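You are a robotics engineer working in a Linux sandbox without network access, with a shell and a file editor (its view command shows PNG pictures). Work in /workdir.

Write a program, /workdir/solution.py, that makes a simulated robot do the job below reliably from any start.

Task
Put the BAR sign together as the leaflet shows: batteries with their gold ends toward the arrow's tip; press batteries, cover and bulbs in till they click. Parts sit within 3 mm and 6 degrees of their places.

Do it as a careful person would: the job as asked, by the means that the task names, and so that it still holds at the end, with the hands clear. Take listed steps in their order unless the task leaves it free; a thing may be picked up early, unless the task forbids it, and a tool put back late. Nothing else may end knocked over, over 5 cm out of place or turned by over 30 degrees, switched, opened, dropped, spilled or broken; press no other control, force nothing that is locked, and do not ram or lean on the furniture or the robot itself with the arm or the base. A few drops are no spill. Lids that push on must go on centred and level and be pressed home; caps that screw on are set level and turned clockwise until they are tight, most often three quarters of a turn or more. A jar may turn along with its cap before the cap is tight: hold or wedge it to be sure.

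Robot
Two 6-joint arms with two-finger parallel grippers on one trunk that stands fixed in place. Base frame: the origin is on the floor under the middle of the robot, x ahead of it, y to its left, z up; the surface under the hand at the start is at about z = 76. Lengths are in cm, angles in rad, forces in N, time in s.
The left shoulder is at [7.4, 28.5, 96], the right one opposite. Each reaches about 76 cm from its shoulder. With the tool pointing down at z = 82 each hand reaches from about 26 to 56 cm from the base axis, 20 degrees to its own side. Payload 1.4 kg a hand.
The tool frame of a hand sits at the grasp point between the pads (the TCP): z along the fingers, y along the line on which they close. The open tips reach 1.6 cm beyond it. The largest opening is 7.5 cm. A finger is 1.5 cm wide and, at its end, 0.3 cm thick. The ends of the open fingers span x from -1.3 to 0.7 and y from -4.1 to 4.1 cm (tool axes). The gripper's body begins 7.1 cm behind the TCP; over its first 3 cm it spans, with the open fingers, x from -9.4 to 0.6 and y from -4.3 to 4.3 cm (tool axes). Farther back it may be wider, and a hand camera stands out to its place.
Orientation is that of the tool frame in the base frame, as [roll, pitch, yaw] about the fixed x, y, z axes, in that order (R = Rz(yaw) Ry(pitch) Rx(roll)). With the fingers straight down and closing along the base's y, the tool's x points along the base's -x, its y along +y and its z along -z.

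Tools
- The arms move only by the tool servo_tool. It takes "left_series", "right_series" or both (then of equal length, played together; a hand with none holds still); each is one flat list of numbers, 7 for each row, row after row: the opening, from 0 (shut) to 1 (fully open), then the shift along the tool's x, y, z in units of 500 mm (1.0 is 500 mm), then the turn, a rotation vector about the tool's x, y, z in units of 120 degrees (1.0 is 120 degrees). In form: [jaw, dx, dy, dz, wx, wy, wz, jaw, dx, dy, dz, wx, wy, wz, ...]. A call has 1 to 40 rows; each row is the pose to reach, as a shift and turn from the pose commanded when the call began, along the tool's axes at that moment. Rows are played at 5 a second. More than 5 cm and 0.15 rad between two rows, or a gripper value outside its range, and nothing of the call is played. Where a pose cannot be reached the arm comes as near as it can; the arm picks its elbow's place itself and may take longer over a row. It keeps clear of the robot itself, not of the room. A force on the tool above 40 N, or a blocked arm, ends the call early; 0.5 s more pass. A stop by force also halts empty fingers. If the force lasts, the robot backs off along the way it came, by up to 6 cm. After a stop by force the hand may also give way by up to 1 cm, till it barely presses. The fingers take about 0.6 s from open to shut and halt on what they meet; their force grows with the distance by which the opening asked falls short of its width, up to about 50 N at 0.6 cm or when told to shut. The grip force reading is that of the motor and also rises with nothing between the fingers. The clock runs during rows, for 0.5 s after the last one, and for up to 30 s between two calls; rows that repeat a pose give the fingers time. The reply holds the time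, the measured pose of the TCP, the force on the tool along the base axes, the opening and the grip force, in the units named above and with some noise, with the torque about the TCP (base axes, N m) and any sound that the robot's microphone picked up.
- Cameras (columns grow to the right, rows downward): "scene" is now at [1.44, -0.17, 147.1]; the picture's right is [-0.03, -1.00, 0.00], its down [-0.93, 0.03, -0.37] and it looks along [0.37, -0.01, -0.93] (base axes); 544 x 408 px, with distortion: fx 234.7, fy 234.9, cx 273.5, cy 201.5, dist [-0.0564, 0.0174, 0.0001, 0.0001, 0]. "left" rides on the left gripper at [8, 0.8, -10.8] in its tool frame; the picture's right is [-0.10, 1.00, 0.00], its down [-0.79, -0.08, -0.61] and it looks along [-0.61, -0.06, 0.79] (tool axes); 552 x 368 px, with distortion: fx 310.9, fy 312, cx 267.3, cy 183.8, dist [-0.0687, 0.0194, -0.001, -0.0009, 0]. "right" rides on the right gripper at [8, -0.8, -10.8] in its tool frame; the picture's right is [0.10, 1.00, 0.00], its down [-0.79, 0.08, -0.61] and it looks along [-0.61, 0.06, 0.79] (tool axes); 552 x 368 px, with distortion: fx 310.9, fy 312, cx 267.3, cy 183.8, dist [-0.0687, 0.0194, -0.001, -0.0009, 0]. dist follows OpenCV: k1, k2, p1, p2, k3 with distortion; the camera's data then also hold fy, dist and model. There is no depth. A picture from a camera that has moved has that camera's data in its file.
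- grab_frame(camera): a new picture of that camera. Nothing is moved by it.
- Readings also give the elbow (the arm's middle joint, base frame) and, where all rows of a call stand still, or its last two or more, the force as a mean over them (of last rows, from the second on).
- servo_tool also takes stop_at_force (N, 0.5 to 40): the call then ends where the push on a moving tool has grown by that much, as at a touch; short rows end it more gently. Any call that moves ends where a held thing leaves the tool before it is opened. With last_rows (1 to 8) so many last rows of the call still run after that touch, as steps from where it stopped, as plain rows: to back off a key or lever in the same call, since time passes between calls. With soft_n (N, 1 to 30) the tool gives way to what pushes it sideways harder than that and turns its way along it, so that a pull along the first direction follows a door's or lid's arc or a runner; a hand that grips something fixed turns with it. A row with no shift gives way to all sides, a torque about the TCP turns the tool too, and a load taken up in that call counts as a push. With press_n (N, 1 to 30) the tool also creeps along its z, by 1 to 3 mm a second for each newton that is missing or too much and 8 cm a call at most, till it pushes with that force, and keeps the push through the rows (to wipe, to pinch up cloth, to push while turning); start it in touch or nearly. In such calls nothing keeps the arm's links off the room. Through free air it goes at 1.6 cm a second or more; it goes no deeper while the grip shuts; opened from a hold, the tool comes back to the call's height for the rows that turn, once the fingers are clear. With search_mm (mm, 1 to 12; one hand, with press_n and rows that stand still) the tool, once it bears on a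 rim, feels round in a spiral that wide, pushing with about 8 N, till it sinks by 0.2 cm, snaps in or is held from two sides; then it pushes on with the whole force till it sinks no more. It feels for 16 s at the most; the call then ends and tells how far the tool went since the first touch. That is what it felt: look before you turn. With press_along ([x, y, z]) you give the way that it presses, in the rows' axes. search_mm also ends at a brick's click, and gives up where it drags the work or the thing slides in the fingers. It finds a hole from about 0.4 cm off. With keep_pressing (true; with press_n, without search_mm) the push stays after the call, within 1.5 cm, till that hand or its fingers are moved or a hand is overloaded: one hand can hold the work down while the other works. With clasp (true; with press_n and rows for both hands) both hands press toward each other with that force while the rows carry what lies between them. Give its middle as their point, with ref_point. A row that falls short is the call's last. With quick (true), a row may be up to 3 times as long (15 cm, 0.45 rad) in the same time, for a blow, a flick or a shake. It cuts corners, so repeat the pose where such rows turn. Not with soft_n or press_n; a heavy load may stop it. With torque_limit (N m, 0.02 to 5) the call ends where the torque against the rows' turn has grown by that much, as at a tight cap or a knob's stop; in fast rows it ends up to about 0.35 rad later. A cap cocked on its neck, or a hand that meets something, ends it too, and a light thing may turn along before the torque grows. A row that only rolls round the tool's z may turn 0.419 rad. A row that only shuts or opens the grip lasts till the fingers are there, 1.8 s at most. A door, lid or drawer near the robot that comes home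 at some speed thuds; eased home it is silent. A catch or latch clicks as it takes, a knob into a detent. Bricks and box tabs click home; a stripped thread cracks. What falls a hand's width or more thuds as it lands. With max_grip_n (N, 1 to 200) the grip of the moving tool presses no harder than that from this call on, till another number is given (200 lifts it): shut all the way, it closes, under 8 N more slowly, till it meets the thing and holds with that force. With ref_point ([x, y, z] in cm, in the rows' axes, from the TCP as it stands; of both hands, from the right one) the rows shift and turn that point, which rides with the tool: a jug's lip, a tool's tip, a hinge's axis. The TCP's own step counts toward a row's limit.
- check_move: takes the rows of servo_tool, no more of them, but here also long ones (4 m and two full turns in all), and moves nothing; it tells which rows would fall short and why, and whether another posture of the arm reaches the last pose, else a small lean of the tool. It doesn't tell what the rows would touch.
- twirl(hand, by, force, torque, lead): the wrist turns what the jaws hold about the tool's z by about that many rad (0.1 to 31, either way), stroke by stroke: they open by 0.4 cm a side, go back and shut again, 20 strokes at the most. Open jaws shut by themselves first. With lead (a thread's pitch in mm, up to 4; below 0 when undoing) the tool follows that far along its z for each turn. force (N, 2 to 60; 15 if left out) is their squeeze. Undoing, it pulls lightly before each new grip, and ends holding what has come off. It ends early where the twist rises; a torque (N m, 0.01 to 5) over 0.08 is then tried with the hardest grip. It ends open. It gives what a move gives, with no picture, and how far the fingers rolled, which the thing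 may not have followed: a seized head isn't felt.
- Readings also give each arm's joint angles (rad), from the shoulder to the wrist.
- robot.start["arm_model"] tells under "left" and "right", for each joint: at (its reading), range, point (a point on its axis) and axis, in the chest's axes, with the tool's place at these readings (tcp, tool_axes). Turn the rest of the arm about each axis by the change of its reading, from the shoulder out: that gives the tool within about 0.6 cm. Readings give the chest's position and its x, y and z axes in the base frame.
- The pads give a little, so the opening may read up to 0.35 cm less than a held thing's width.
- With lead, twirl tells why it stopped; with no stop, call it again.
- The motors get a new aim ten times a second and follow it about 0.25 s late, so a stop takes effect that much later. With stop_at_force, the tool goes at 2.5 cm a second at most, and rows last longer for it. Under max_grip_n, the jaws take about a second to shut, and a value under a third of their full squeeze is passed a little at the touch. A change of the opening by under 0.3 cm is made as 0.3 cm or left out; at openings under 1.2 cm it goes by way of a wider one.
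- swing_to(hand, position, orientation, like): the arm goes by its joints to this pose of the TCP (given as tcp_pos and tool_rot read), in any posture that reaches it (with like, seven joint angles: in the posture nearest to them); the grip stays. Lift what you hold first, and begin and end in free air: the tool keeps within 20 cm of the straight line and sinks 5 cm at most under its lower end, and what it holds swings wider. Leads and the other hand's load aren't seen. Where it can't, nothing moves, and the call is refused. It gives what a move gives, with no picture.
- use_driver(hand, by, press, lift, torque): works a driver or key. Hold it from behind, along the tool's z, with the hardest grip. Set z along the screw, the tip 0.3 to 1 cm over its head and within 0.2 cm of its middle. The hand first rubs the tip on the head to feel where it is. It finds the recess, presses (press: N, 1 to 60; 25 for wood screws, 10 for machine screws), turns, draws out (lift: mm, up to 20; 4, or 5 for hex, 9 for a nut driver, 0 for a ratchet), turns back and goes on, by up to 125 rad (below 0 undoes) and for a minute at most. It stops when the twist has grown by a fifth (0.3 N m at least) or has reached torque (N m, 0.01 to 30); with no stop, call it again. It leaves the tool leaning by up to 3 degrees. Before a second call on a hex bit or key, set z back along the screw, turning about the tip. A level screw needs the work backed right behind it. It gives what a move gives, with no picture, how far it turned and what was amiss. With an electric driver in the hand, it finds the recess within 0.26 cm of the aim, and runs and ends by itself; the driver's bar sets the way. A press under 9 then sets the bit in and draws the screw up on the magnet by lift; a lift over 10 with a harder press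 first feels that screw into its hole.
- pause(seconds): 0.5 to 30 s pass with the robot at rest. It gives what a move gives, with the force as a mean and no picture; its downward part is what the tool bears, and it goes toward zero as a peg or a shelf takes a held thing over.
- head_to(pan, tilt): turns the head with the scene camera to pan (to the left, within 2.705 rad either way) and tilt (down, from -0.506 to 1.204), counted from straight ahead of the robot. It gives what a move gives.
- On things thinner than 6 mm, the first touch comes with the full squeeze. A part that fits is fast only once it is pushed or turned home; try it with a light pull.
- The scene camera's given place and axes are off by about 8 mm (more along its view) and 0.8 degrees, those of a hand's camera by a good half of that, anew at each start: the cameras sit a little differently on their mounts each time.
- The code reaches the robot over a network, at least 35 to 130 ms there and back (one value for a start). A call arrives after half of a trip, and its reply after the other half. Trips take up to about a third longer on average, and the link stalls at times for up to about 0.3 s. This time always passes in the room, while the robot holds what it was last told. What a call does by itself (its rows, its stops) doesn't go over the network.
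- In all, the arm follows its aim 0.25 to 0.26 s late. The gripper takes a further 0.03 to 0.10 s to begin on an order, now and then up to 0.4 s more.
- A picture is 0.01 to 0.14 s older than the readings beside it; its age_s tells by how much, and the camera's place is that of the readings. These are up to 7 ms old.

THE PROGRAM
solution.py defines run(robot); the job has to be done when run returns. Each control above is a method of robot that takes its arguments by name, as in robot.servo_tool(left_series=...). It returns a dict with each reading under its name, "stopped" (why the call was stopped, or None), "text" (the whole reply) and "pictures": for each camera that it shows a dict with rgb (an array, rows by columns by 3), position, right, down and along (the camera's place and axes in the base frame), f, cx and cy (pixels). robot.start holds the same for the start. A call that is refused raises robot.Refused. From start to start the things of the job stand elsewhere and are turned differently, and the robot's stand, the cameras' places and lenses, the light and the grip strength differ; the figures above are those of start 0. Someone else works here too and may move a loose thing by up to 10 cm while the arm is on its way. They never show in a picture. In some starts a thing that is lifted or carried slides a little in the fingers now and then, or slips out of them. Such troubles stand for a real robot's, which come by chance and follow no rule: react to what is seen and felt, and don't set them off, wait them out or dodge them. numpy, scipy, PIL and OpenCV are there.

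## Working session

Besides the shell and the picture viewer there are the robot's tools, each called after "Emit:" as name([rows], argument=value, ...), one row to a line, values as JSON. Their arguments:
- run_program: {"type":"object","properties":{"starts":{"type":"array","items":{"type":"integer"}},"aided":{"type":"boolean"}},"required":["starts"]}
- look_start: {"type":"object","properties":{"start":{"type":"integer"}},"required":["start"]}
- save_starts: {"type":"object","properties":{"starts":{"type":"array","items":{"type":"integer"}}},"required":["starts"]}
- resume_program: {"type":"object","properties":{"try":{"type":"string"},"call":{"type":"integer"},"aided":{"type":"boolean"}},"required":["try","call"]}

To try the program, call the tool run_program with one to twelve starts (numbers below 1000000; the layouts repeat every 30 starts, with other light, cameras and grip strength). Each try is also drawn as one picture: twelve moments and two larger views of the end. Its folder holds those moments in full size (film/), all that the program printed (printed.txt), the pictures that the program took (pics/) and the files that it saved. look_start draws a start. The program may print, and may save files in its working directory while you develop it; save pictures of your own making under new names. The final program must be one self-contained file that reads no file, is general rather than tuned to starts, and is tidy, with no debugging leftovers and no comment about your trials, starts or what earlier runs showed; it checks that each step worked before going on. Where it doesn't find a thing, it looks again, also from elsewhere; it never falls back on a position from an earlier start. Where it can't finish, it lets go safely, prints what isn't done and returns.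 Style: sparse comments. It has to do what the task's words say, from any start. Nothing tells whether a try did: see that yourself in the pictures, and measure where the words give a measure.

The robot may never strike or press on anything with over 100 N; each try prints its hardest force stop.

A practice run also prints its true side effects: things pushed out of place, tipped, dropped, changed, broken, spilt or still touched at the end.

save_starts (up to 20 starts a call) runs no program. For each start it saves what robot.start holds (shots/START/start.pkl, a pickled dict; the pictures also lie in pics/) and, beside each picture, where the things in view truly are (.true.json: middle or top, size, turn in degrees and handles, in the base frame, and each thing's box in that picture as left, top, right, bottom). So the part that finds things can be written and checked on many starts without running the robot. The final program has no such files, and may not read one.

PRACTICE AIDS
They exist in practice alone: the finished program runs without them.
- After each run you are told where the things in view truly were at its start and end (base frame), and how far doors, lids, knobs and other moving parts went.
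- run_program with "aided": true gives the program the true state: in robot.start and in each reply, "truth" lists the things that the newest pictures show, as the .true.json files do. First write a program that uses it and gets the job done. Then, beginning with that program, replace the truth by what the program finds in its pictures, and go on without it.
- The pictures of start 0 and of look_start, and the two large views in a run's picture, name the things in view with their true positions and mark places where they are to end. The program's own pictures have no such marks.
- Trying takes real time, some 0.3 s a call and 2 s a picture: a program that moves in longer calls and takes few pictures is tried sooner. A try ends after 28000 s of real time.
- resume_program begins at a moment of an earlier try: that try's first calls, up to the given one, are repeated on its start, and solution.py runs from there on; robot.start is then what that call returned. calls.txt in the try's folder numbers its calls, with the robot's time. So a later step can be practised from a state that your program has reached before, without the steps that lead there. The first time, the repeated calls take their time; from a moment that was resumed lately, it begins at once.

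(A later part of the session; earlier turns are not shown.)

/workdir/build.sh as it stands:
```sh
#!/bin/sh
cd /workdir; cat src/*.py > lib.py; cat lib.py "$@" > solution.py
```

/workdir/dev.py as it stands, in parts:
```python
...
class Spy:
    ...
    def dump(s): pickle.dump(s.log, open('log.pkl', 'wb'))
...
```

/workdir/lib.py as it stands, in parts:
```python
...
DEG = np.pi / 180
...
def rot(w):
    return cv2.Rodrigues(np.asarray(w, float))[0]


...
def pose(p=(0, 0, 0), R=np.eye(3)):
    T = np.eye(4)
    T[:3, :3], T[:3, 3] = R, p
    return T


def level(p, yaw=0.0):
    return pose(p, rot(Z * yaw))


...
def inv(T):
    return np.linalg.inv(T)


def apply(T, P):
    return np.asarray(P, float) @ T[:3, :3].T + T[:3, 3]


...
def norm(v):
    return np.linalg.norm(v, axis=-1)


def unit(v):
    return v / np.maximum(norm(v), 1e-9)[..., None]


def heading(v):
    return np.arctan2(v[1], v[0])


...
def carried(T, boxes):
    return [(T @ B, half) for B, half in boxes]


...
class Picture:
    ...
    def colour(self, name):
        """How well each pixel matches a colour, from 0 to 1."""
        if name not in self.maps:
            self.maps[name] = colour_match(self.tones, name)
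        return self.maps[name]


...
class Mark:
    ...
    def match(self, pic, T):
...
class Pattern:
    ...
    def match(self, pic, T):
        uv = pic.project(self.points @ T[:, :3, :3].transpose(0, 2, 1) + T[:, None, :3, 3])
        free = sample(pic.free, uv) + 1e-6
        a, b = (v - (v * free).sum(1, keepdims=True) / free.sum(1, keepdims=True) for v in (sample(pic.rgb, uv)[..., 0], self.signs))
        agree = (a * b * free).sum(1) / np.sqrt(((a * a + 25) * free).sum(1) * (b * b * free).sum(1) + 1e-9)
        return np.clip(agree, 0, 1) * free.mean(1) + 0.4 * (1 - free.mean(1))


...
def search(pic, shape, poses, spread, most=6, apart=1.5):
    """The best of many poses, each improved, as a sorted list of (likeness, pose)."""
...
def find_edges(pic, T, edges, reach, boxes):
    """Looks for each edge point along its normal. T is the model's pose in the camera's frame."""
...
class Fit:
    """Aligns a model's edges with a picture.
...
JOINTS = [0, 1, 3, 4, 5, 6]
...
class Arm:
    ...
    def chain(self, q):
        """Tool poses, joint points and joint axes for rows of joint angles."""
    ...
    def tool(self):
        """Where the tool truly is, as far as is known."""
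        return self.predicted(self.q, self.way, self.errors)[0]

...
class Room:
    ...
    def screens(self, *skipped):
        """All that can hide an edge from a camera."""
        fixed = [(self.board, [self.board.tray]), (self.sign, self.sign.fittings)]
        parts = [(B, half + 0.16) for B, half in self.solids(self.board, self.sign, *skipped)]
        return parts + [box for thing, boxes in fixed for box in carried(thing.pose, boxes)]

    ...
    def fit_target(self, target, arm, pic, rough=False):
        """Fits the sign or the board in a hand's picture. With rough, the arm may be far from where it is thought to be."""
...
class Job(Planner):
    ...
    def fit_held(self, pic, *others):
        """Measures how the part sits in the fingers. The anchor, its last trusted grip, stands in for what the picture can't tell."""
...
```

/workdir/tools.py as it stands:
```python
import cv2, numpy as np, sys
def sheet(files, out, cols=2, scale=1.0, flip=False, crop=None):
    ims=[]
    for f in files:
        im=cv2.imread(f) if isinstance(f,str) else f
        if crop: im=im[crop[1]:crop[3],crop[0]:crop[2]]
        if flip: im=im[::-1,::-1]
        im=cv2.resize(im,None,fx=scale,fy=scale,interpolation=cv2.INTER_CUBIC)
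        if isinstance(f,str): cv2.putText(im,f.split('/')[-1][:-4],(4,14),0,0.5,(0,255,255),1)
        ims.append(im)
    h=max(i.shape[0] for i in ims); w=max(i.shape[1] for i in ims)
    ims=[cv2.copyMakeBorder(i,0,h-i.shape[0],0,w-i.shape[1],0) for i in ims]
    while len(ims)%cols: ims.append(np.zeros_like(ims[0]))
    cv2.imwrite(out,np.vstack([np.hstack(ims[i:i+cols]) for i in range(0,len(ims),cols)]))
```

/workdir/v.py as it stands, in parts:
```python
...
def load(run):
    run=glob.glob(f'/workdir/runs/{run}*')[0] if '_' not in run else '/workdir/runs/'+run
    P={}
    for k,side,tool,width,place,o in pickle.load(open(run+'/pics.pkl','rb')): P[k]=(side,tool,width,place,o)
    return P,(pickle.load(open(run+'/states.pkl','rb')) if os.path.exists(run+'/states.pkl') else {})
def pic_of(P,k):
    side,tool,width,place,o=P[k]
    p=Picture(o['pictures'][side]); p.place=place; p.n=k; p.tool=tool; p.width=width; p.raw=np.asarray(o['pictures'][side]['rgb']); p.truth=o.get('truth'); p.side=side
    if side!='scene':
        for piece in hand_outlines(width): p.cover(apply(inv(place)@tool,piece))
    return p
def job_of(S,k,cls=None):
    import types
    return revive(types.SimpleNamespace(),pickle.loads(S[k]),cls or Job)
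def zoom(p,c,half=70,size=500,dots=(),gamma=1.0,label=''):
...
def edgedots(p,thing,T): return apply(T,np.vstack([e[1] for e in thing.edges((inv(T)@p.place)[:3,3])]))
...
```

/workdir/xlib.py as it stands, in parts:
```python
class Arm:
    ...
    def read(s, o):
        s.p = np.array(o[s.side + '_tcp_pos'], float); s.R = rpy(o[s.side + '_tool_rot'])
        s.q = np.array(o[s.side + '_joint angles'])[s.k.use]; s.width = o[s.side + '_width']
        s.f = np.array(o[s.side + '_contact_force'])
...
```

```bash
cd /workdir && cat > log.sh <<'E'
#!/bin/sh
# compact log: log.sh run from-pattern [n]
sed -n "/$2/,\$p" runs/$1/out.txt | sed -e 's/np.float64//g' -e 's/\[ */[/g' -e 's/  */ /g' -e 's/ \]/]/g' | cut -c1-${4:-170} | head -${3:-60}
E
chmod +x log.sh; ./log.sh 019_start2 'ADVANCE white' 200 | grep -v -e spot -e plan | sed -e 's/ d\[[^]]*\] \[[^]]*\] w[0-9.]*//' | cut -c1-120
```

```text
226 ADVANCE white bulb [0. 5.] t 407 real 481
236 held 22/0.61 at [-0.01 0.03 0.7]
236 set down
238 held 28/0.78 at [-0.01 0.04 0.56]
243 ADVANCE white bulb [0. 5.] t 440 real 510
250 held 34/0.67 at [-0.14 0.02 0.76]
250 set down
252 held 33/0.66 at [-0.18 0.03 0.7]
257 ADVANCE white bulb [0. 5.] t 461 real 533
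265 held 39/0.76 at [-0.27 0. 0.42]
267 obs [-0.3 -0.39 3.85] [0.3 0.8 0.1] sign 130/0.81 held 48/0.94 T[60.4, 15.5, 85.2] y0 t3
269 obs [0.07 -0.25 1.41] [0.3 0.5 0.2] sign 107/0.82 held 46/0.90 T[60.6, 15.1, 82.7] y0 t2
271 obs [0.04 0.22 0.52] [0. 0.3 -0.3] sign 94/0.77 held 38/0.95 T[61.0, 15.1, 81.8] y0 t2
 273 servo l 6 [60.62 15.95 81.32] F [-6. 0.9 14.1] w 2.37 snap
274 pressed True
278 ADVANCE white bulb [10.2 0.] t 498 real 578
292 held 42/0.81 at [-0.13 0.02 0.4]
294 obs [-0.03 -0.17 3.94] [-3.3 -0.5 1.9] sign 231/0.85 held 41/0.84 T[55.8, 4.8, 85.2] y15 t5
296 obs [-0.49 -0.07 1.09] [-0.5 -0.4 0.7] sign 216/0.87 held 40/0.85 T[55.8, 5.3, 82.3] y14 t4
298 obs [-0.09 0.24 0.57] [2. 0. -0.7] sign 206/0.81 held 27/0.75 T[56.1, 4.9, 81.8] y13 t4
 300 servo r 7 [55.27 5.03 82.08] F [1.4 0.7 16.4] w 2.34 snap
301 pressed True
305 ADVANCE white bulb [0. -5.] t 544 real 634
314 held 32/0.78 at [-0.2 0.02 0.69]
314 set down
316 held 33/0.82 at [-0.09 0.02 0.47]
321 ADVANCE white bulb [0. -5.] t 573 real 662
329 held 42/0.88 at [0.01 0.01 0.42]
331 obs [-0.66 0.11 3.88] [0.9 0.5 -0.2] sign 273/0.93 held 39/0.81 T[51.0, 15.6, 85.1] y-45 t3
333 obs [-0. 0.25 1.52] [-1.1 -0. -1.7] sign 218/0.89 held 39/0.81 T[51.2, 14.9, 82.8] y-45 t2
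335 obs [0.08 0.15 0.54] [-0.7 2.1 1.9] sign 212/0.93 held 32/0.82 T[51.1, 14.9, 81.8] y-44 t3
 337 servo l 5 [50.88 15.33 82.11] F [-0.1 1.4 13.8] w 2.34 snap
338 pressed True
342 ADVANCE yellow bulb [9.6 6.] t 607 real 706
354 held 39/0.75 at [-0.53 0.01 0.83]
356 obs [0.14 -0.17 3.93] [-0.5 -0.6 -0.] sign 59/0.67 held 41/0.79 T[61.7, 5.1, 85.2] y-45 t2
358 obs [-0.1 -0.19 1.02] [-1.8 1.9 -0.2] sign 57/0.81 held 30/0.68 T[61.6, 5.3, 82.3] y-45 t2
360 obs [-0.13 0.21 0.59] [0.5 0.2 0.3] sign 56/0.97 held 29/0.72 T[62.0, 5.4, 81.9] y-45 t0
 362 servo r 8 [60.94 5.04 81.98] F [-3.3 -1.4 13.5] w 2.34 snap
363 pressed True
367 ADVANCE yellow bulb [-8.5 5.] t 654 real 765
378 held 34/0.71 at [-0.42 -0.04 0.29]
380 obs [-0.43 -0.05 4.26] [-1.2 -1. 1.1] sign 65/0.86 held 41/0.91 T[60.7, 23.9, 85.5] y-32 t1
382 obs [0.06 0.05 1.43] [-0.3 2.1 0.1] sign 53/0.80 held 41/0.91 T[60.7, 23.4, 82.7] y-33 t1
Trying again: the sign is not where it was.
385 set down
387 held 37/0.82 at [-0.41 -0.03 0.29]
392 ADVANCE yellow bulb [-8.5 5.] t 702 real 821
398 held 47/0.94 at [0.01 0.02 0.19]
Trying again: a pose is out of reach.
398 set down
400 held 45/0.92 at [-0.1 0.01 0.31]
405 ADVANCE yellow bulb [-8.5 5.] t 717 real 838
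412 held 41/0.80 at [-0.39 -0.01 0.8]
414 obs [-0.08 -0.53 4.25] [1.6 0.5 -0.3] sign 80/0.75 held 47/0.92 T[60.2, 23.6, 85.6] y-33 t3
416 obs [0.17 -0.01 1.22] [0.8 0.3 -0.4] sign 61/0.97 held 45/0.90 T[60.7, 23.3, 82.5] y-33 t3
418 obs [0. 0.16 0.49] [-1.1 2.5 0.3] sign 51/0.88 held 32/0.86 T[61.0, 23.5, 81.8] y-32 t2
 420 servo l 6 [60.37 23.92 81.72] F [-0.3 -1.1 15.3] w 2.34 snap
421 pressed True
425 ADVANCE yellow bulb [15. 0.] t 742 real 873
440 held 44/0.85 at [-0.31 0.03 0.87]
442 obs [-0.09 -0.55 4.07] [-1. -0.5 0.4] sign 173/0.86 held 47/0.90 T[55.3, 0.0, 85.3] y-120 t3
444 obs [-0.25 -0.1 1.62] [-0.6 1. 0.2] sign 146/0.96 held 44/0.85 T[55.7, 0.1, 83.0] y-120 t3
446 obs [-0.14 0.26 0.25] [0.8 1.5 -0.5] sign 128/0.96 held 29/0.81 T[56.0, 0.0, 81.6] y-121 t1
 448 servo r 6 [55.35 0.01 82.27] F [-3.6 -3.1 14.8] w 2.37 snap
449 pressed True
453 ADVANCE yellow bulb [9.6 -6.] t 807 real 941
462 held 45/0.90 at [-0.18 0.03 0.67]
464 obs [-0.47 0.54 3.41] [-2. 3.2 -1.4] sign 167/0.88 held 44/0.85 T[49.9, 5.4, 85.1] y15 t4
466 obs [0.15 -0.48 0.91] [-0.8 1. 0.4] sign 146/0.94 held 43/0.83 T[49.1, 4.9, 82.4] y17 t1
468 obs [-0.16 0.1 0.75] [-0.4 1.1 -0.4] sign 144/0.90 held 37/0.86 T[49.6, 5.2, 82.3] y16 t1
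470 obs [0.24 -0.18 1.16] [0.6 -1.3 -0.2] sign 148/0.88 held 45/0.87 T[49.4, 4.9, 82.6] y17 t1
472 obs [-0.23 0.18 0.7] [-0.3 1.1 0.2] sign 144/0.92 held 34/0.81 T[49.6, 5.3, 82.3] y17 t0
477 pressed False
481 ADVANCE yellow bulb [-8.5 -5.] t 850 real 997
490 held 32/0.82 at [-0.29 0.01 0.85]
490 set down
492 held 34/0.83 at [-0.57 0.02 1.2]
497 ADVANCE yellow bulb [-8.5 -5.] t 880 real 1027
505 held 42/0.89 at [-0.12 0.02 0.45]
507 obs [-0.26 0.46 4.05] [1.3 -0.2 -0.2] sign 148/0.89 held 42/0.91 T[51.3, 23.8, 85.2] y-15 t3
509 obs [-0.02 0.21 1.51] [0. 0.4 0.1] sign 106/0.90 held 39/0.85 T[51.0, 23.5, 82.7] y-15 t2
511 obs [0.04 0.1 0.27] [-3.2 1.2 0.9] sign 105/0.90 held 28/0.80 T[50.9, 23.5, 81.5] y-15 t2
 513 servo l 5 [50.56 23.76 82.09] F [0.9 1.1 15.3] w 2.34 snap
514 pressed True
```

```bash
cd /workdir && ./log.sh 019_start12 'ADVANCE white bulb .10' 45 150
```

```text
264 ADVANCE white bulb [10.2 0.] t 485 real 559
267 spot white bulb 52/1.00 [50.14 -28.72 80.76] y-80 t1 T[48.9, -28.5, 79.9] y-90 t0
267 plan white bulb ((9.8), 'right', 'tilt', '1', 'open', (4.1))
269 spot white bulb 50/1.00 [50.37 -28.64 80.77] y-88 t0 T[48.9, -28.5, 79.9] y-90 t0
273 held 35/0.83 d[-0.08 0.01 0.] [0.1 -1.1 0.] w2.4 at [-0.22 0.01 0.52]
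273 set down
275 held 29/0.69 d[0.07 -0.02 -0.12] [-0.3 0.3 -0.] w2.4 at [-0.15 -0. 0.4]
280 spot white bulb nofit T[29.5, 3.2, 78.0] y-60 t0
280 ADVANCE white bulb [10.2 0.] t 517 real 587
283 spot white bulb 55/0.89 [30.63 2.7 78.83] y-1 t1 T[29.5, 3.2, 78.0] y-60 t0
283 plan white bulb ((2.7), 'left', 'tilt', '30', 'open', (4.1))
285 spot white bulb 69/0.99 [30.83 2.89 78.96] y-9 t1 T[29.5, 3.2, 78.0] y-60 t0
Trying again: a finger met something.
287 ADVANCE white bulb [10.2 0.] t 538 real 602
287 plan white bulb ((2.7), 'left', 'tilt', '29', 'open', (4.1))
289 spot white bulb 67/0.96 [30.68 2.84 78.99] y-3 t1 T[29.5, 3.2, 78.0] y-60 t0
Trying again: a finger met something.
291 ADVANCE white bulb [10.2 0.] t 543 real 606
291 plan white bulb ((2.7), 'left', 'tilt', '30', 'open', (4.1))
293 spot white bulb 65/0.96 [30.62 2.85 79.02] y-12 t1 T[29.5, 3.2, 78.0] y-60 t0
Trying again: a finger met something.
295 ADVANCE white bulb [10.2 0.] t 548 real 610
295 plan white bulb ((2.7), 'left', 'tilt', '30', 'open', (4.1))
297 spot white bulb 65/0.93 [30.59 2.83 79.05] y0 t1 T[29.5, 3.2, 78.0] y-60 t0
Trying again: a finger met something.
299 ADVANCE white bulb [10.2 0.] t 553 real 614
299 plan white bulb ((2.7), 'left', 'tilt', '30', 'open', (4.1))
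301 spot white bulb 66/0.94 [30.64 2.89 79.09] y-5 t1 T[29.5, 3.2, 78.0] y-60 t0
Trying again: a finger met something.
303 ADVANCE white bulb [10.2 0.] t 558 real 618
303 plan white bulb ((2.7), 'left', 'tilt', '31', 'open', (4.1))
305 spot white bulb 64/0.94 [30.56 2.84 79.1] y-11 t1 T[29.5, 3.2, 78.0] y-60 t0
Trying again: a finger met something.
307 ADVANCE white bulb [10.2 0.] t 563 real 622
307 plan white bulb ((2.7), 'left', 'tilt', '31', 'open', (4.1))
309 spot white bulb 68/0.97 [30.82 2.87 78.88] y-9 t1 T[29.5, 3.2, 78.0] y-60 t0
Trying again: a finger met something.
311 ADVANCE white bulb [10.2 0.] t 568 real 627
311 plan white bulb ((2.7), 'left', 'tilt', '30', 'open', (4.1))
313 spot white bulb 64/0.94 [30.73 2.87 78.94] y5 t1 T[29.5, 3.2, 78.0] y-60 t0
Trying again: a finger met something.
315 ADVANCE white bulb [10.2 0.] t 573 real 631
315 plan white bulb ((2.7), 'left', 'tilt', '30', 'open', (4.1))
317 spot white bulb 65/0.96 [30.68 2.86 78.97] y2 t1 T[29.5, 3.2, 78.0] y-60 t0
Trying again: a finger met something.
```

```bash
cd /workdir && ./build.sh && cat > t9.py <<'E'
# dataset of held-bulb pictures over the sign, with the true point in the camera frame
from v import *
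import re
out=[]
for run,S0 in (('019_start0',(56.0,15.1)),('019_start2',(55.95,15.1)),('019_start12',(61,20.1))):
    P,S=load(run); lines=open(f'runs/{run}/out.txt').read().split('\n')
    for l in lines:
        m=re.match(r'(\d+)   obs',l)
        if not m: continue
        k=int(m[1]); j=job_of(S,k)
        if 'bulb' not in j.part.name: continue
        p=pic_of(P,k); j.part.pose=j.arm.tool@j.grip
        f=j.fit_target(j.sign,j.arm,p)
        t=re.search(r'T(\[.*?\]) y\S+ t(\d+)',l); c=np.array(eval(t[1]))
        true=apply(f.pose@inv(level((*S0,77.2),-np.pi/2)),c)
        out.append(dict(run=run,k=k,true=true,tilt=int(t[2]),sign=f.pose,state=S[k],P={k:P[k]},z=c[2]-81.15))
pickle.dump(out,open('bulbs.pkl','wb')); print(len(out))
E
python3 t9.py; cat > t10.py <<'E'
from v import *
D=pickle.load(open('bulbs.pkl','rb'))
def err(d,p,T):
    e=apply(T,(0,0,-.785))-d['true']; ray=unit(d['true']-p.place[:3,3]); return e@ray, norm(e-ray*(e@ray))
rows=[]
for d in D:
    if d['z']<1.2: continue
    p=pic_of(d['P'],d['k']); j=job_of({0:d['state']},0); part=j.part; tool=j.arm.tool
    A=tool@j.anchor; G=tool@j.grip
    ray=unit(d['true']-p.place[:3,3]); r=[err(d,p,A)[0],err(d,p,G)[0]]
    sc=j.screens(part)
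    for edges,spread in ((part.edges,(.04,.1,.06,1,.15,1)),(lambda eye:part.edges(eye)[:1],(.04,.1,.06,1,.15,1)),(part.edges,(.04,.01,.06,1,.15,1))):
        f=Fit(p,A,edges,spread,[6,4,3,2,2],sc,pose(A[:3,3],tool[:3,:3]),G); r.append(err(d,p,f.pose)[0])
    rows.append(r)
    if d['z']>3: print(d['run'][4:],d['k'],part.colour[0],j.arm.side[0],'view',round(np.arccos(-ray[2])/DEG),'t',d['tilt'],np.array(r),'swell',round(f.swell,2),'lat',round(err(d,p,f.pose)[1],2))
rows=np.array(rows); print(rows.mean(0),rows.std(0))
E
python3 t10.py
```

```text
82
start0 263 w l view 61 t 3 [ 0.23 -0.02  0.11 -0.7   0.19] swell 0.19 lat 0.13
start0 287 w r view 66 t 4 [ 0.14 -0.05  0.1   0.11  0.11] swell -0.02 lat 0.16
start0 322 w l view 43 t 2 [ 0.19  0.05  0.04 -0.06  0.11] swell 0.32 lat 0.05
start0 360 y l view 67 t 2 [0.12 0.38 0.1  0.19 0.12] swell 0.05 lat 0.1
start0 388 y l view 67 t 1 [0.18 0.31 0.23 0.2  0.3 ] swell 0.24 lat 0.13
start0 425 y l view 72 t 1 [0.38 0.24 0.08 0.08 0.12] swell 0.13 lat 0.15
start0 443 y l view 58 t 3 [0.03 0.05 0.21 0.15 0.23] swell 0.19 lat 0.08
start0 483 y r view 59 t 2 [0.06 0.29 0.09 0.09 0.83] swell 0.27 lat 0.11
start0 507 y r view 60 t 3 [-0.02  0.27  0.13  0.58  0.23] swell 0.02 lat 0.17
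start0 543 y l view 43 t 2 [ 0.25  0.39  0.01 -0.06  0.07] swell 0.24 lat 0.15
start2 267 w l view 63 t 3 [0.27 0.16 0.1  0.09 0.21] swell 0.18 lat 0.08
start2 294 w r view 67 t 5 [ 0.04 -0.11 -0.02 -0.02 -0.04] swell -0.02 lat 0.1
start2 331 w l view 47 t 3 [ 0.17 -0.05 -0.11 -0.15  0.05] swell 0.36 lat 0.2
start2 356 y r view 76 t 2 [-0.33  0.1   0.29  0.42  0.31] swell -0.09 lat 0.18
start2 380 y l view 73 t 1 [0.38 0.3  0.13 0.13 0.2 ] swell 0.17 lat 0.19
start2 414 y l view 58 t 3 [0.16 0.34 0.19 0.18 0.23] swell 0.12 lat 0.14
start2 442 y r view 58 t 3 [-0.    0.24  0.13  0.06  0.47] swell 0.56 lat 0.2
start2 464 y r view 56 t 4 [0.07 0.15 0.6  0.61 0.57] swell 0.1 lat 0.21
start2 507 y l view 43 t 3 [ 0.14  0.01 -0.13 -0.14  0.03] swell 0.31 lat 0.21
start12 253 w l view 66 t 1 [0.37 0.03 0.11 0.07 0.2 ] swell 0.25 lat 0.15
[0.18 0.16 0.14 0.13 0.23] [0.19 0.18 0.17 0.26 0.19]
```

```bash
cd /workdir && cat > t11.py <<'E'
from v import *
D=pickle.load(open('bulbs.pkl','rb')); ims=[]
for d in D:
    if (d['run'][-1],d['k']) not in (('0',263),('0',483),('0',507),('2',464),('2',294),('2',356),('2',468),('0',543)): continue
    p=pic_of(d['P'],d['k']); j=job_of({0:d['state']},0); part=j.part; tool=j.arm.tool
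    j.fit_held(p); T=part.pose; C=inv(p.place)@T
    Q,uv,n,o,seen=find_edges(p,C,part.edges(inv(C)[:3,3]),2,carried(inv(T),j.screens(part)))
    ims.append(zoom(p,apply(T,(0,0,-.8)),half=52,size=420,dots=[(edgedots(p,part,T),(0,255,0)),(uv,(0,0,255))],gamma=.6))
sheet(ims,'v/a.png',4)
E
python3 t11.py
```

```text
(no output)
```

View /workdir/v/a.png

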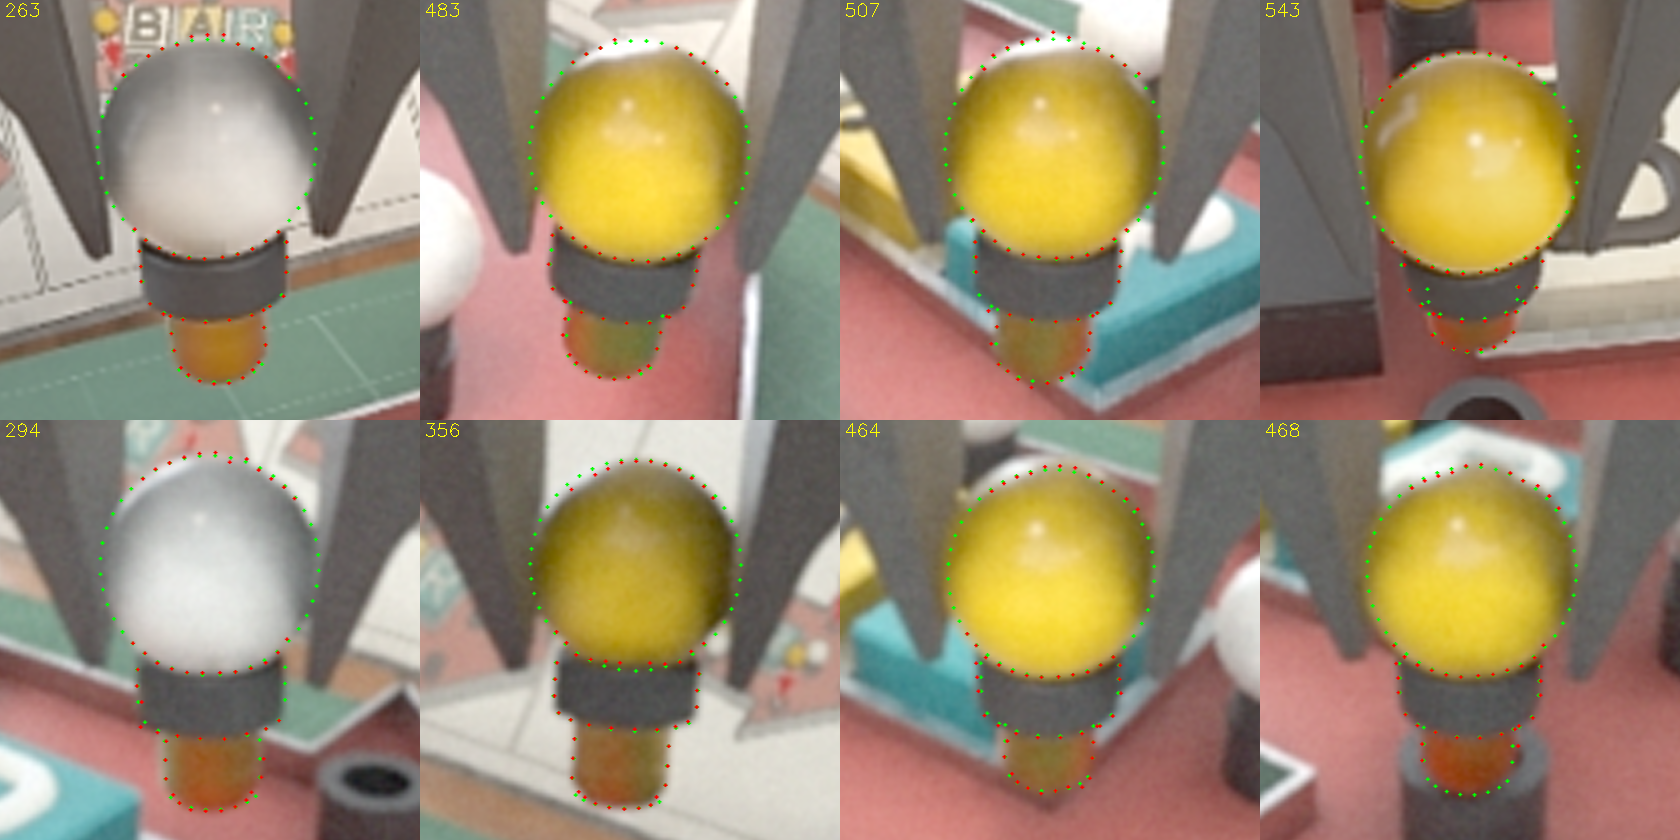

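```bash
cd /workdir && cat > t12.py <<'E'
from v import *
import re
L=pickle.load(open('runs/019_start12/log.pkl','rb'))
for n,name,kw,o in L:
    if n in (286,287): print(n,name,o['left_tcp_pos'],o['left_contact_force'],o['left_elbow'],o['left_joint angles'],[l for l in o['text'].split('\n') if not l.startswith(('left_','right_','chest','head','t:'))])
A=[]
for run in ('019_start0','019_start2','019_start12'):
    S=pickle.load(open(f'runs/{run}/states.pkl','rb')); lines=open(f'runs/{run}/out.txt').read().split('\n')
    obs=[(int(m[1]),float(m[2].split()[2])) for m in (re.match(r'(\d+)   obs \[(.*?)\]',l) for l in lines) if m]
    for (k,z),(k2,z2) in zip(obs,obs[1:]):
        if z>2.8 and k2==k+2:
            r=[]
            for kk in (k,k2):
                st=pickle.loads(S[kk]); a=st['arms'][st['job']['arm'][1]]
                r+=[(a['q']-a['aim'])*1e3,a['way'],np.where(a['way']>0,a['trail'][1],a['trail'][0])*1e3,a['q']]
            A.append(r)
A=np.array(A); print(A.shape)
for j in range(6):
    l1,w1,t1,q1,l2,w2,t2,q2=A[:,:,j].T
    same=w1==w2
    print(j,'same',same.sum(),'| res1 sd',(l1-t1).std().round(1),'res2',(l2-t1)[same].mean().round(1),(l2-t1)[same].std().round(1),'vs last',(l2-l1)[same].mean().round(1),(l2-l1)[same].std().round(1),'| reversed: res2',(l2-t2)[~same].std().round(1),'jump',((l2-l1)*w1)[~same].mean().round(1),((l2-l1)*w1)[~same].std().round(1),'| lag+',l2[w2>0].mean().round(1),'lag-',l2[w2<0].mean().round(1))
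pickle.dump(A,open('lag.pkl','wb'))
E
python3 t12.py
```

```text
286 servo_tool [29.23, 2.56, 81.45] [-0.3, -2.3, 0.7] [12.7, 19.98, 120.39] [0.984, 0.391, 0.0, 2.063, 0.471, 2.056, 1.176] ["left hand out of reach, approached as far as the arm can: row 2 (row 2: the arm would meet the robot's body; short by 1.6 cm and 0.0 rad)", "left joints allow a turn about the tool's z of: [2.793, -0.873]"]
287 servo_tool [29.25, 2.58, 86.57] [0.0, 0.0, -1.9] [11.32, 22.0, 121.31] [0.983, 0.29, 0.0, 1.969, 0.67, 2.056, 1.173] ["left joints allow a turn about the tool's z of: [3.316, -0.873]"]
(37, 8, 6)
0 same 13 | res1 sd 1.9 res2 -0.2 1.3 vs last -0.3 1.1 | reversed: res2 1.7 jump 4.9 1.3 | lag+ -3.7 lag- 2.9
1 same 35 | res1 sd 6.1 res2 1.6 5.7 vs last 1.3 6.8 | reversed: res2 3.3 jump 10.2 9.7 | lag+ -4.5 lag- -3.3
2 same 7 | res1 sd 13.0 res2 5.8 8.9 vs last -0.8 11.0 | reversed: res2 7.0 jump 7.5 14.0 | lag+ 0.2 lag- nan
3 same 21 | res1 sd 8.0 res2 -3.0 8.3 vs last -2.3 10.8 | reversed: res2 4.8 jump 5.9 8.7 | lag+ nan lag- 2.0
4 same 24 | res1 sd 1.7 res2 -0.7 2.2 vs last -1.1 3.1 | reversed: res2 2.1 jump 6.4 3.0 | lag+ -3.3 lag- 3.5
5 same 18 | res1 sd 2.5 res2 0.5 2.8 vs last 1.0 3.7 | reversed: res2 2.1 jump 7.5 3.4 | lag+ -3.9 lag- 2.9/workdir/t12.py:21: RuntimeWarning: Mean of empty slice.
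  print(j,'same',same.sum(),'| res1 sd',(l1-t1).std().round(1),'res2',(l2-t1)[same].mean().round(1),(l2-t1)[same].std().round(1),'vs last',(l2-l1)[same].mean().round(1),(l2-l1)[same].std().round(1),'| reversed: res2',(l2-t2)[~same].std().round(1),'jump',((l2-l1)*w1)[~same].mean().round(1),((l2-l1)*w1)[~same].std().round(1),'| lag+',l2[w2>0].mean().round(1),'lag-',l2[w2<0].mean().round(1))
numpy/_core/_methods.py:144: RuntimeWarning: invalid value encountered in scalar divide
  ret = ret.dtype.type(ret / rcount)
```

```bash
cd /workdir && cat > t12.py <<'E'
from v import *
import re
rows=[]
for run in ('019_start0','019_start2'):
    S=pickle.load(open(f'runs/{run}/states.pkl','rb')); lines=open(f'runs/{run}/out.txt').read().split('\n')
    obs=[(int(m[1]),np.array(m[2].split(),float)) for m in (re.match(r'(\d+)   obs \[(.*?)\]',l) for l in lines) if m]
    for (k,o),(k2,o2) in zip(obs,obs[1:]):
        if o[2]>2.8 and k2==k+2:
            s=f'{run[-1]} {k}'
            for kk in (k,k2):
                j=job_of(S,kk); a=j.arm
                want=a.aim+np.where(a.way>0,a.trail[1],a.trail[0])
                T,W,C=a.chain(np.array([a.q,want,a.aim]))[0]; R=rot(Z*heading(T[:3,3]-a.base))
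                s+=f" {a.side[0]} e{a.q[2]:.2f} miss {(T-W)[:3,3]@R} way {''.join('+' if w>0 else '-' for w in a.way)}"
            o2=o2-Z*(j.part.entry+.45)
            print(s,'| seen',(j.sign.pose[:3,:3]@o2)@R, 'trail',np.round(a.trail[:,1:4].ravel()*1e3))
E
python3 t12.py | sed -e 's/\[ */[/g' -e 's/  */ /g'
```

```text
0 43 l e0.82 miss [-0.08 0.01 -0.11] way -+-+-+ l e0.86 miss [0.01 0.09 0.02] way -++--+ | seen [0.02 0.12 0. ] trail [6. 3. 6. -4. -6. -3.]
0 63 l e1.10 miss [-0.11 0.09 -0.07] way -+-+++ l e1.17 miss [-0.02 0.04 -0.05] way +++-++ | seen [-0.05 0.12 -0.12] trail [6. 5. 5. -6. -4. -4.]
0 104 l e0.79 miss [-0.12 0.06 -0.61] way -++--- l e0.89 miss [-0.01 0.1 -0.36] way -++-+- | seen [-0. 0.1 -0.47] trail [7. 4. 0. -4. 0. -3.]
0 141 l e0.95 miss [-0.13 0.09 -0.13] way -+---- l e1.02 miss [-0.02 0.04 0.09] way +++--+ | seen [-0.05 0.08 0.02] trail [6. 5. 0. -6. 1. -3.]
0 178 l e1.01 miss [-0.02 0.01 -0.06] way -+--++ l e1.10 miss [-0.03 0. 0.14] way +++-++ | seen [-0.1 0.05 0.04] trail [6. 2. 3. -5. 1. -3.]
0 226 l e0.93 miss [0.06 -0.01 -0.05] way -+---- l e1.00 miss [-0.03 0.02 -0.06] way -++--- | seen [-0.15 -0.01 -0.22] trail [6. 6. 3. -7. -1. -2.]
0 263 l e0.91 miss [-0.08 0.1 -0.08] way -+---- l e1.01 miss [-0.08 0.07 -0.25] way +++--- | seen [-0.11 0.07 -0.2 ] trail [6. 6. 6. -8. -5. -2.]
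0 287 r e0.54 miss [-0.04 0.03 0.01] way +++--- r e0.77 miss [-0.03 0.07 -0.44] way -++--+ | seen [0.02 0.21 -0.45] trail [7. 6. 2. -3. -5. -7.]
0 322 l e1.03 miss [0.01 0.13 -0.17] way -+-+-- l e1.12 miss [-0.06 0.05 -0.15] way +++-++ | seen [-0.06 0.07 -0.19] trail [6. 3. 8. -6. -5. -3.]
0 360 l e0.80 miss [-0.11 0.13 -0.15] way -+---- l e0.85 miss [-0.07 0.1 -0.13] way -++--+ | seen [-0.11 0.12 -0.23] trail [7. 6. 8. -7. -6. -2.]
0 388 l e0.68 miss [0.01 -0.06 0.13] way ++-+++ l e0.77 miss [0.03 -0.02 -0.12] way -++--+ | seen [-0.11 -0.13 -0.35] trail [6. 4. 5. -6. -6. -1.]
0 443 l e0.88 miss [0.08 0.06 0.16] way -+-+-- l e1.00 miss [-0.08 0.09 -0.28] way +++--+ | seen [-0.17 0.03 -0.45] trail [7. 2. 3. -5. -5. 0.]
0 483 r e0.54 miss [-0.03 0.03 -0.01] way ++-+-- r e0.63 miss [0.01 0.03 0.09] way +-+-++ | seen [-0.07 -0.02 0.11] trail [5. 3. -1. -5. 1. -4.]
0 507 r e0.91 miss [-0.09 0.08 -0.01] way ++-+++ r e0.99 miss [0.04 -0.05 0.1 ] way -++-+- | seen [0.28 0.1 -0.02] trail [6. 4. 2. -5. -3. -4.]
0 543 l e1.21 miss [0.01 0.07 -0.03] way -+-+-- l e1.25 miss [-0.01 -0.02 0.06] way +++--+ | seen [0.06 0.05 0.07] trail [7. 0. 6. -5. -7. 1.]
2 45 l e0.78 miss [-0.05 -0.11 -0.21] way -+---- l e0.87 miss [0.05 0.06 0.2 ] way -++--- | seen [0.04 -0.01 0.09] trail [4. -1. 6. -3. -3. -1.]
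2 65 l e0.97 miss [-0.05 0.08 0.01] way -+-+++ l e1.06 miss [-0.07 -0.02 0.01] way +++--+ | seen [-0.1 -0.06 -0.07] trail [7. -1. 4. -3. -2. -1.]
2 106 l e0.84 miss [-0.28 -0.04 -0.07] way -++-++ l e0.94 miss [0. -0.13 0.06] way -++--+ | seen [-0.08 0.05 0.08] trail [8. 1. 5. -2. -5. -3.]
2 144 l e1.07 miss [-0.04 0.11 -0.1 ] way -+---- l e1.11 miss [-0.04 0.17 -0.1 ] way +++-++ | seen [-0.07 0.09 -0.17] trail [8. 7. 6. -4. -5. -6.]
2 177 l e0.91 miss [0.08 0.07 0.14] way -+--++ l e1.01 miss [-0.13 0.01 -0.02] way +++--- | seen [-0.21 -0.08 -0.12] trail [8. 8. 2. -6. 2. -7.]
2 218 l e0.96 miss [-0.23 -0.04 -0.17] way -+--++ l e1.04 miss [-0.08 0.07 -0.14] way -++--+ | seen [-0.1 0.01 -0.22] trail [7. 9. 1. -8. 3. -6.]
2 267 l e0.82 miss [-0.48 0.09 -0.31] way -++--- l e0.90 miss [-0.15 0.02 -0.02] way +++--+ | seen [-0.22 -0.13 -0.09] trail [7. 8. -2. -12. 5. -3.]
2 294 r e0.75 miss [-0.16 0.17 -0.15] way +++--- r e0.90 miss [0.12 0.25 -0.42] way -++--+ | seen [0.23 0.44 -0.41] trail [6. 6. 1. -5. -3. -5.]
2 331 l e1.05 miss [-0.04 0.23 -0.1 ] way -+-+-- l e1.12 miss [0.17 0.19 0.04] way +++--+ | seen [0.24 0.08 0.02] trail [4. 1. 6. -3. -3. 1.]
2 356 r e0.62 miss [-0.2 0.04 -0.38] way ++-+-- r e0.68 miss [-0.07 0.09 -0.31] way -++--+ | seen [-0.11 0.19 -0.48] trail [6. 8. 1. -12. 2. -8.]
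2 380 l e1.34 miss [0.02 0.19 0.09] way -+--++ l e1.36 miss [0. 0.04 0.02] way +++-+- | seen [0.06 -0.05 -0.07] trail [5. 6. 2. -6. -2. -4.]
2 414 l e0.80 miss [-0.24 -0.08 0.09] way -+-+-- l e0.85 miss [-0.01 -0.16 -0.22] way -++--+ | seen [0.01 -0.17 -0.28] trail [7. 9. 6. -6. -6. -5.]
2 442 r e0.62 miss [-0.17 0.31 -0.21] way ++-+++ r e0.69 miss [0.02 0.21 0.31] way --+--+ | seen [0.04 0.27 0.12] trail [6. 11. -3. -11. 5. -10.]
2 464 r e0.64 miss [0.1 0.13 -0.02] way ++-+-- r e1.01 miss [-0.25 0.14 -0.8 ] way +++--- | seen [-0.47 0.19 -0.59] trail [6. 2. -6. -5. 4. -2.]
2 507 l e1.05 miss [0.2 0.14 -0. ] way -+---- l e1.15 miss [0.11 0.11 0.03] way -++--+ | seen [0.21 0.05 0.01] trail [6. 4. 5. -4. -3. -5.]
```

```bash
cd /workdir && cat > t13.py <<'E'
from v import *
import re
for run in ('019_start0','019_start2','019_start12'):
  S=pickle.load(open(f'runs/{run}/states.pkl','rb')); L={n:(name,kw,o) for n,name,kw,o in pickle.load(open(f'runs/{run}/log.pkl','rb'))}
  lines=open(f'runs/{run}/out.txt').read().split('\n')
  touch={int(m[1]) for m in (re.match(r'(\d+)   obs \[(.*?)\]',l) for l in lines) if m and float(m[2].split()[2])<1.2}
  j=job_of(S,min(S))
  for si,side in enumerate(('left','right')):
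    R=[]; a=j.arms[si]
    for k in sorted(S):
        if k in touch or k<4 or L[k][0]!='grab_frame' or L[k][1]['camera']!=side or side+'_series' not in L[k-1][1]: continue
        st=pickle.loads(S[k])['arms'][si]
        if st['astray']: continue
        T,pts,ax=a.chain(st['q'][None]); T=T[0]; pts=pts[0]; ax=ax[0]
        com=T[:3,3]-12*T[:3,2]
        lev=np.cross(ax,com-pts)[:,2]/30
        prev=L[k-2][2][side+'_joint angles'] if k-2 in L else None
        dq=(np.array(L[k-1][2][side+'_joint angles'])-prev)[JOINTS]
        R.append(np.array([(st['q']-st['aim'])*1e3,st['way'],lev,dq,st['q'],(st['q']-st['aim'])*1e3-1e3*np.where(st['way']>0,st['trail'][1],st['trail'][0])]))
    R=np.array(R); s=f'{run[4:]} {side} n{len(R)}'
    for jn in range(6):
        lag,way,lev,dq,q,res=R[:,:,jn].T; m=(R[:,4,2]>.9)&(np.abs(dq)>.012)
        A=np.c_[way,np.ones(len(way)),lev*(jn in(1,2,3))][m]; c=np.linalg.lstsq(A,lag[m],rcond=None)[0]
        s+=f' | {np.round(c[:2+(jn in(1,2,3))],1)} sd{(lag[m]-A@c).std():.1f}/{res[m].std():.1f}'
    print(s)
    if run[-1]=='0' and si==0:
        for r in R[20:50]: print('   e%.2f'%r[4,2],'lag',np.round(r[0,1:4]),'way',r[1,1:4],'dq',r[3,1:4],'lev',r[2,1:4])
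E
python3 t13.py | sed -e 's/\[ */[/g' -e 's/  */ /g'
```

```text
Traceback (most recent call last):
  File "/workdir/t13.py", line 17, in <module>
    prev=L[k-2][2][side+'_joint angles'] if k-2 in L else None
         ~~~~~~~~~^^^^^^^^^^^^^^^^^^^^^^
KeyError: 'left_joint angles'
```

```bash
cd /workdir && sed -i "s/prev=L\[k-2\].*/prev=[L[i][2][side+'_joint angles'] for i in range(1,k-1) if side+'_joint angles' in L[i][2]][-1]/" t13.py && python3 t13.py | sed -e 's/\[ */[/g' -e 's/  */ /g'
```

```text
start0 left n78 | [-2.1 -1.3] sd1.9/1.6 | [-6.1 -1.2 -1.5] sd2.6/2.3 | [-3.4 -0.9 -0.2] sd5.0/4.3 | [-4.1 1.8 12.5] sd4.7/4.1 | [-4.3 0.3] sd1.8/1.6 | [-4.9 0.8] sd3.1/2.6
 e0.79 lag [5. 3. -1.] way [1. 1. -1.] dq [0.47 -0.97 0.52] lev [-1.59 -0.83 0.01]
 e0.89 lag [-3. 12. -13.] way [1. 1. -1.] dq [-0.01 0.09 -0.1 ] lev [-1.59 -0.84 -0. ]
 e0.80 lag [10. -3. -0.] way [-1. -1. 1.] dq [0. -0.01 0.01] lev [-1.59 -0.83 0.01]
 e2.00 lag [-7. -2. 3.] way [1. 1. -1.] dq [0.38 0.22 -0.81] lev [-1. -0.68 0.03]
 e2.01 lag [5. 4. -4.] way [-1. -1. 1.] dq [-0.08 -0.05 0.13] lev [-1. -0.67 0.03]
 e0.95 lag [-4. 7. 2.] way [1. -1. -1.] dq [0.56 -1.06 0.46] lev [-1.51 -0.8 0.04]
 e0.92 lag [18. -12. 7.] way [-1. -1. 1.] dq [0. -0. 0.] lev [-1.52 -0.8 0.04]
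 e1.97 lag [-5. -3. 3.] way [1. 1. -1.] dq [0.4 0.19 -0.64] lev [-1.07 -0.72 -0.01]
 e1.92 lag [3. 5. -1.] way [-1. -1. 1.] dq [-0.12 -0.04 0.04] lev [-0.96 -0.71 0.07]
 e1.80 lag [8. 3. -3.] way [-1. -1. 1.] dq [-0.1 -0.12 0.22] lev [-0.92 -0.76 0.07]
 e2.00 lag [-8. -1. 5.] way [1. 1. -1.] dq [0.2 0.2 -0.37] lev [-1.05 -0.72 -0.01]
 e2.00 lag [6. 7. -3.] way [-1. -1. 1.] dq [-0.08 -0.05 0.13] lev [-1.05 -0.71 -0.01]
 e1.01 lag [0. -5. 11.] way [1. -1. -1.] dq [0.52 -0.98 0.28] lev [-1.53 -0.84 -0. ]
 e1.02 lag [5. 5. -7.] way [-1. -1. 1.] dq [-0.02 0.02 -0.02] lev [-1.53 -0.84 -0. ]
 e2.06 lag [-6. -4. 7.] way [1. 1. -1.] dq [0.33 0.29 -0.8 ] lev [-1. -0.7 -0. ]
 e2.06 lag [5. 5. -2.] way [-1. -1. 1.] dq [-0.09 -0.05 0.14] lev [-0.99 -0.7 -0. ]
 e0.93 lag [-9. 13. -4.] way [1. -1. -1.] dq [0.61 -1.13 0.37] lev [-1.56 -0.84 -0. ]
 e0.89 lag [14. -8. 6.] way [-1. -1. 1.] dq [0. -0.01 0.01] lev [-1.56 -0.84 -0. ]
 e1.94 lag [-4. -2. 6.] way [1. 1. -1.] dq [0.43 0.16 -0.91] lev [-1.12 -0.75 -0.04]
 e1.99 lag [7. 3. -2.] way [-1. -1. 1.] dq [-0.08 -0.05 0.13] lev [-1.11 -0.76 -0.06]
 e0.91 lag [-9. 10. 3.] way [1. -1. -1.] dq [0.55 -1.08 0.41] lev [-1.63 -0.91 -0.07]
 e1.01 lag [1. -13. 15.] way [1. 1. -1.] dq [0. 0.1 -0.11] lev [-1.62 -0.9 -0.07]
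 e0.96 lag [5. 3. -0.] way [-1. -1. 1.] dq [-0. 0. -0.] lev [-1.62 -0.91 -0.07]
 e1.53 lag [-5. 1. 11.] way [1. -1. -1.] dq [0.66 -0.25 -0.56] lev [-1.28 -0.74 0.04]
 e1.51 lag [8. 2. -4.] way [-1. -1. 1.] dq [-0.06 -0.06 0.11] lev [-1.29 -0.74 0.04]
 e1.03 lag [-0. -1. -2.] way [1. -1. 1.] dq [0.19 -0.48 0.27] lev [-1.44 -0.76 0.07]
 e1.12 lag [-1. -8. 12.] way [1. 1. -1.] dq [0. 0.09 -0.1 ] lev [-1.43 -0.76 0.07]
 e1.07 lag [6. 3. 0.] way [-1. -1. 1.] dq [-0. 0. -0.] lev [-1.43 -0.77 0.07]
 e1.96 lag [-3. -9. 11.] way [1. 1. -1.] dq [0.42 0.19 -0.74] lev [-1.1 -0.73 -0.03]
 e1.97 lag [7. 1. -4.] way [-1. -1. 1.] dq [-0.08 -0.05 0.13] lev [-1.1 -0.73 -0.03]
start0 right n70 | [-3. -0.3] sd1.5/1.2 | [-6.9 -6. -5.8] sd3.5/3.1 | [-4.3 30.2 37.7] sd5.8/5.6 | [-3.9 -0.3 -16.6] sd5.2/3.9 | [-3.6 -0.5] sd3.0/2.5 | [-3.4 -0.1] sd2.5/2.0
start2 left n66 | [-2.1 -0.6] sd3.4/3.0 | [-6.1 6.4 4.4] sd5.3/4.3 | [-3.2 -7.6 -12.5] sd8.8/7.4 | [-4.1 -0.8 35.3] sd6.0/5.5 | [-3.6 0.8] sd2.6/2.2 | [-3.3 -1.2] sd3.3/2.7
start2 right n73 | [-2.1 0.3] sd2.2/1.9 | [-6.2 2.3 2.1] sd4.1/3.8 | [-3.4 1.2 -2.6] sd7.4/6.4 | [-3.7 -1.2 3.8] sd5.9/4.9 | [-4.2 -0.6] sd3.3/2.8 | [-4.3 -0.9] sd3.5/2.7
start12 left n49 | [-2.9 0.7] sd1.9/1.6 | [-17.7 -73.8 -52.6] sd19.2/19.5 | [-14.4 -41.9 -42.5] sd19.4/16.0 | [-19.7 14.6 -199.7] sd44.5/42.2 | [-2.8 -1.2] sd3.3/2.8 | [-3.5 0.3] sd3.2/2.6
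start12 right n37 | [-2.5 -1.3] sd0.8/0.8 | [-7.2 2. 1. ] sd2.6/2.6 | [-4.1 -0.2 -3.6] sd4.1/3.6 | [-2.7 0.3 9.1] sd3.8/4.0 | [-4.1 -1.2] sd2.3/1.9 | [-4.2 -1. ] sd3.0/2.4
```

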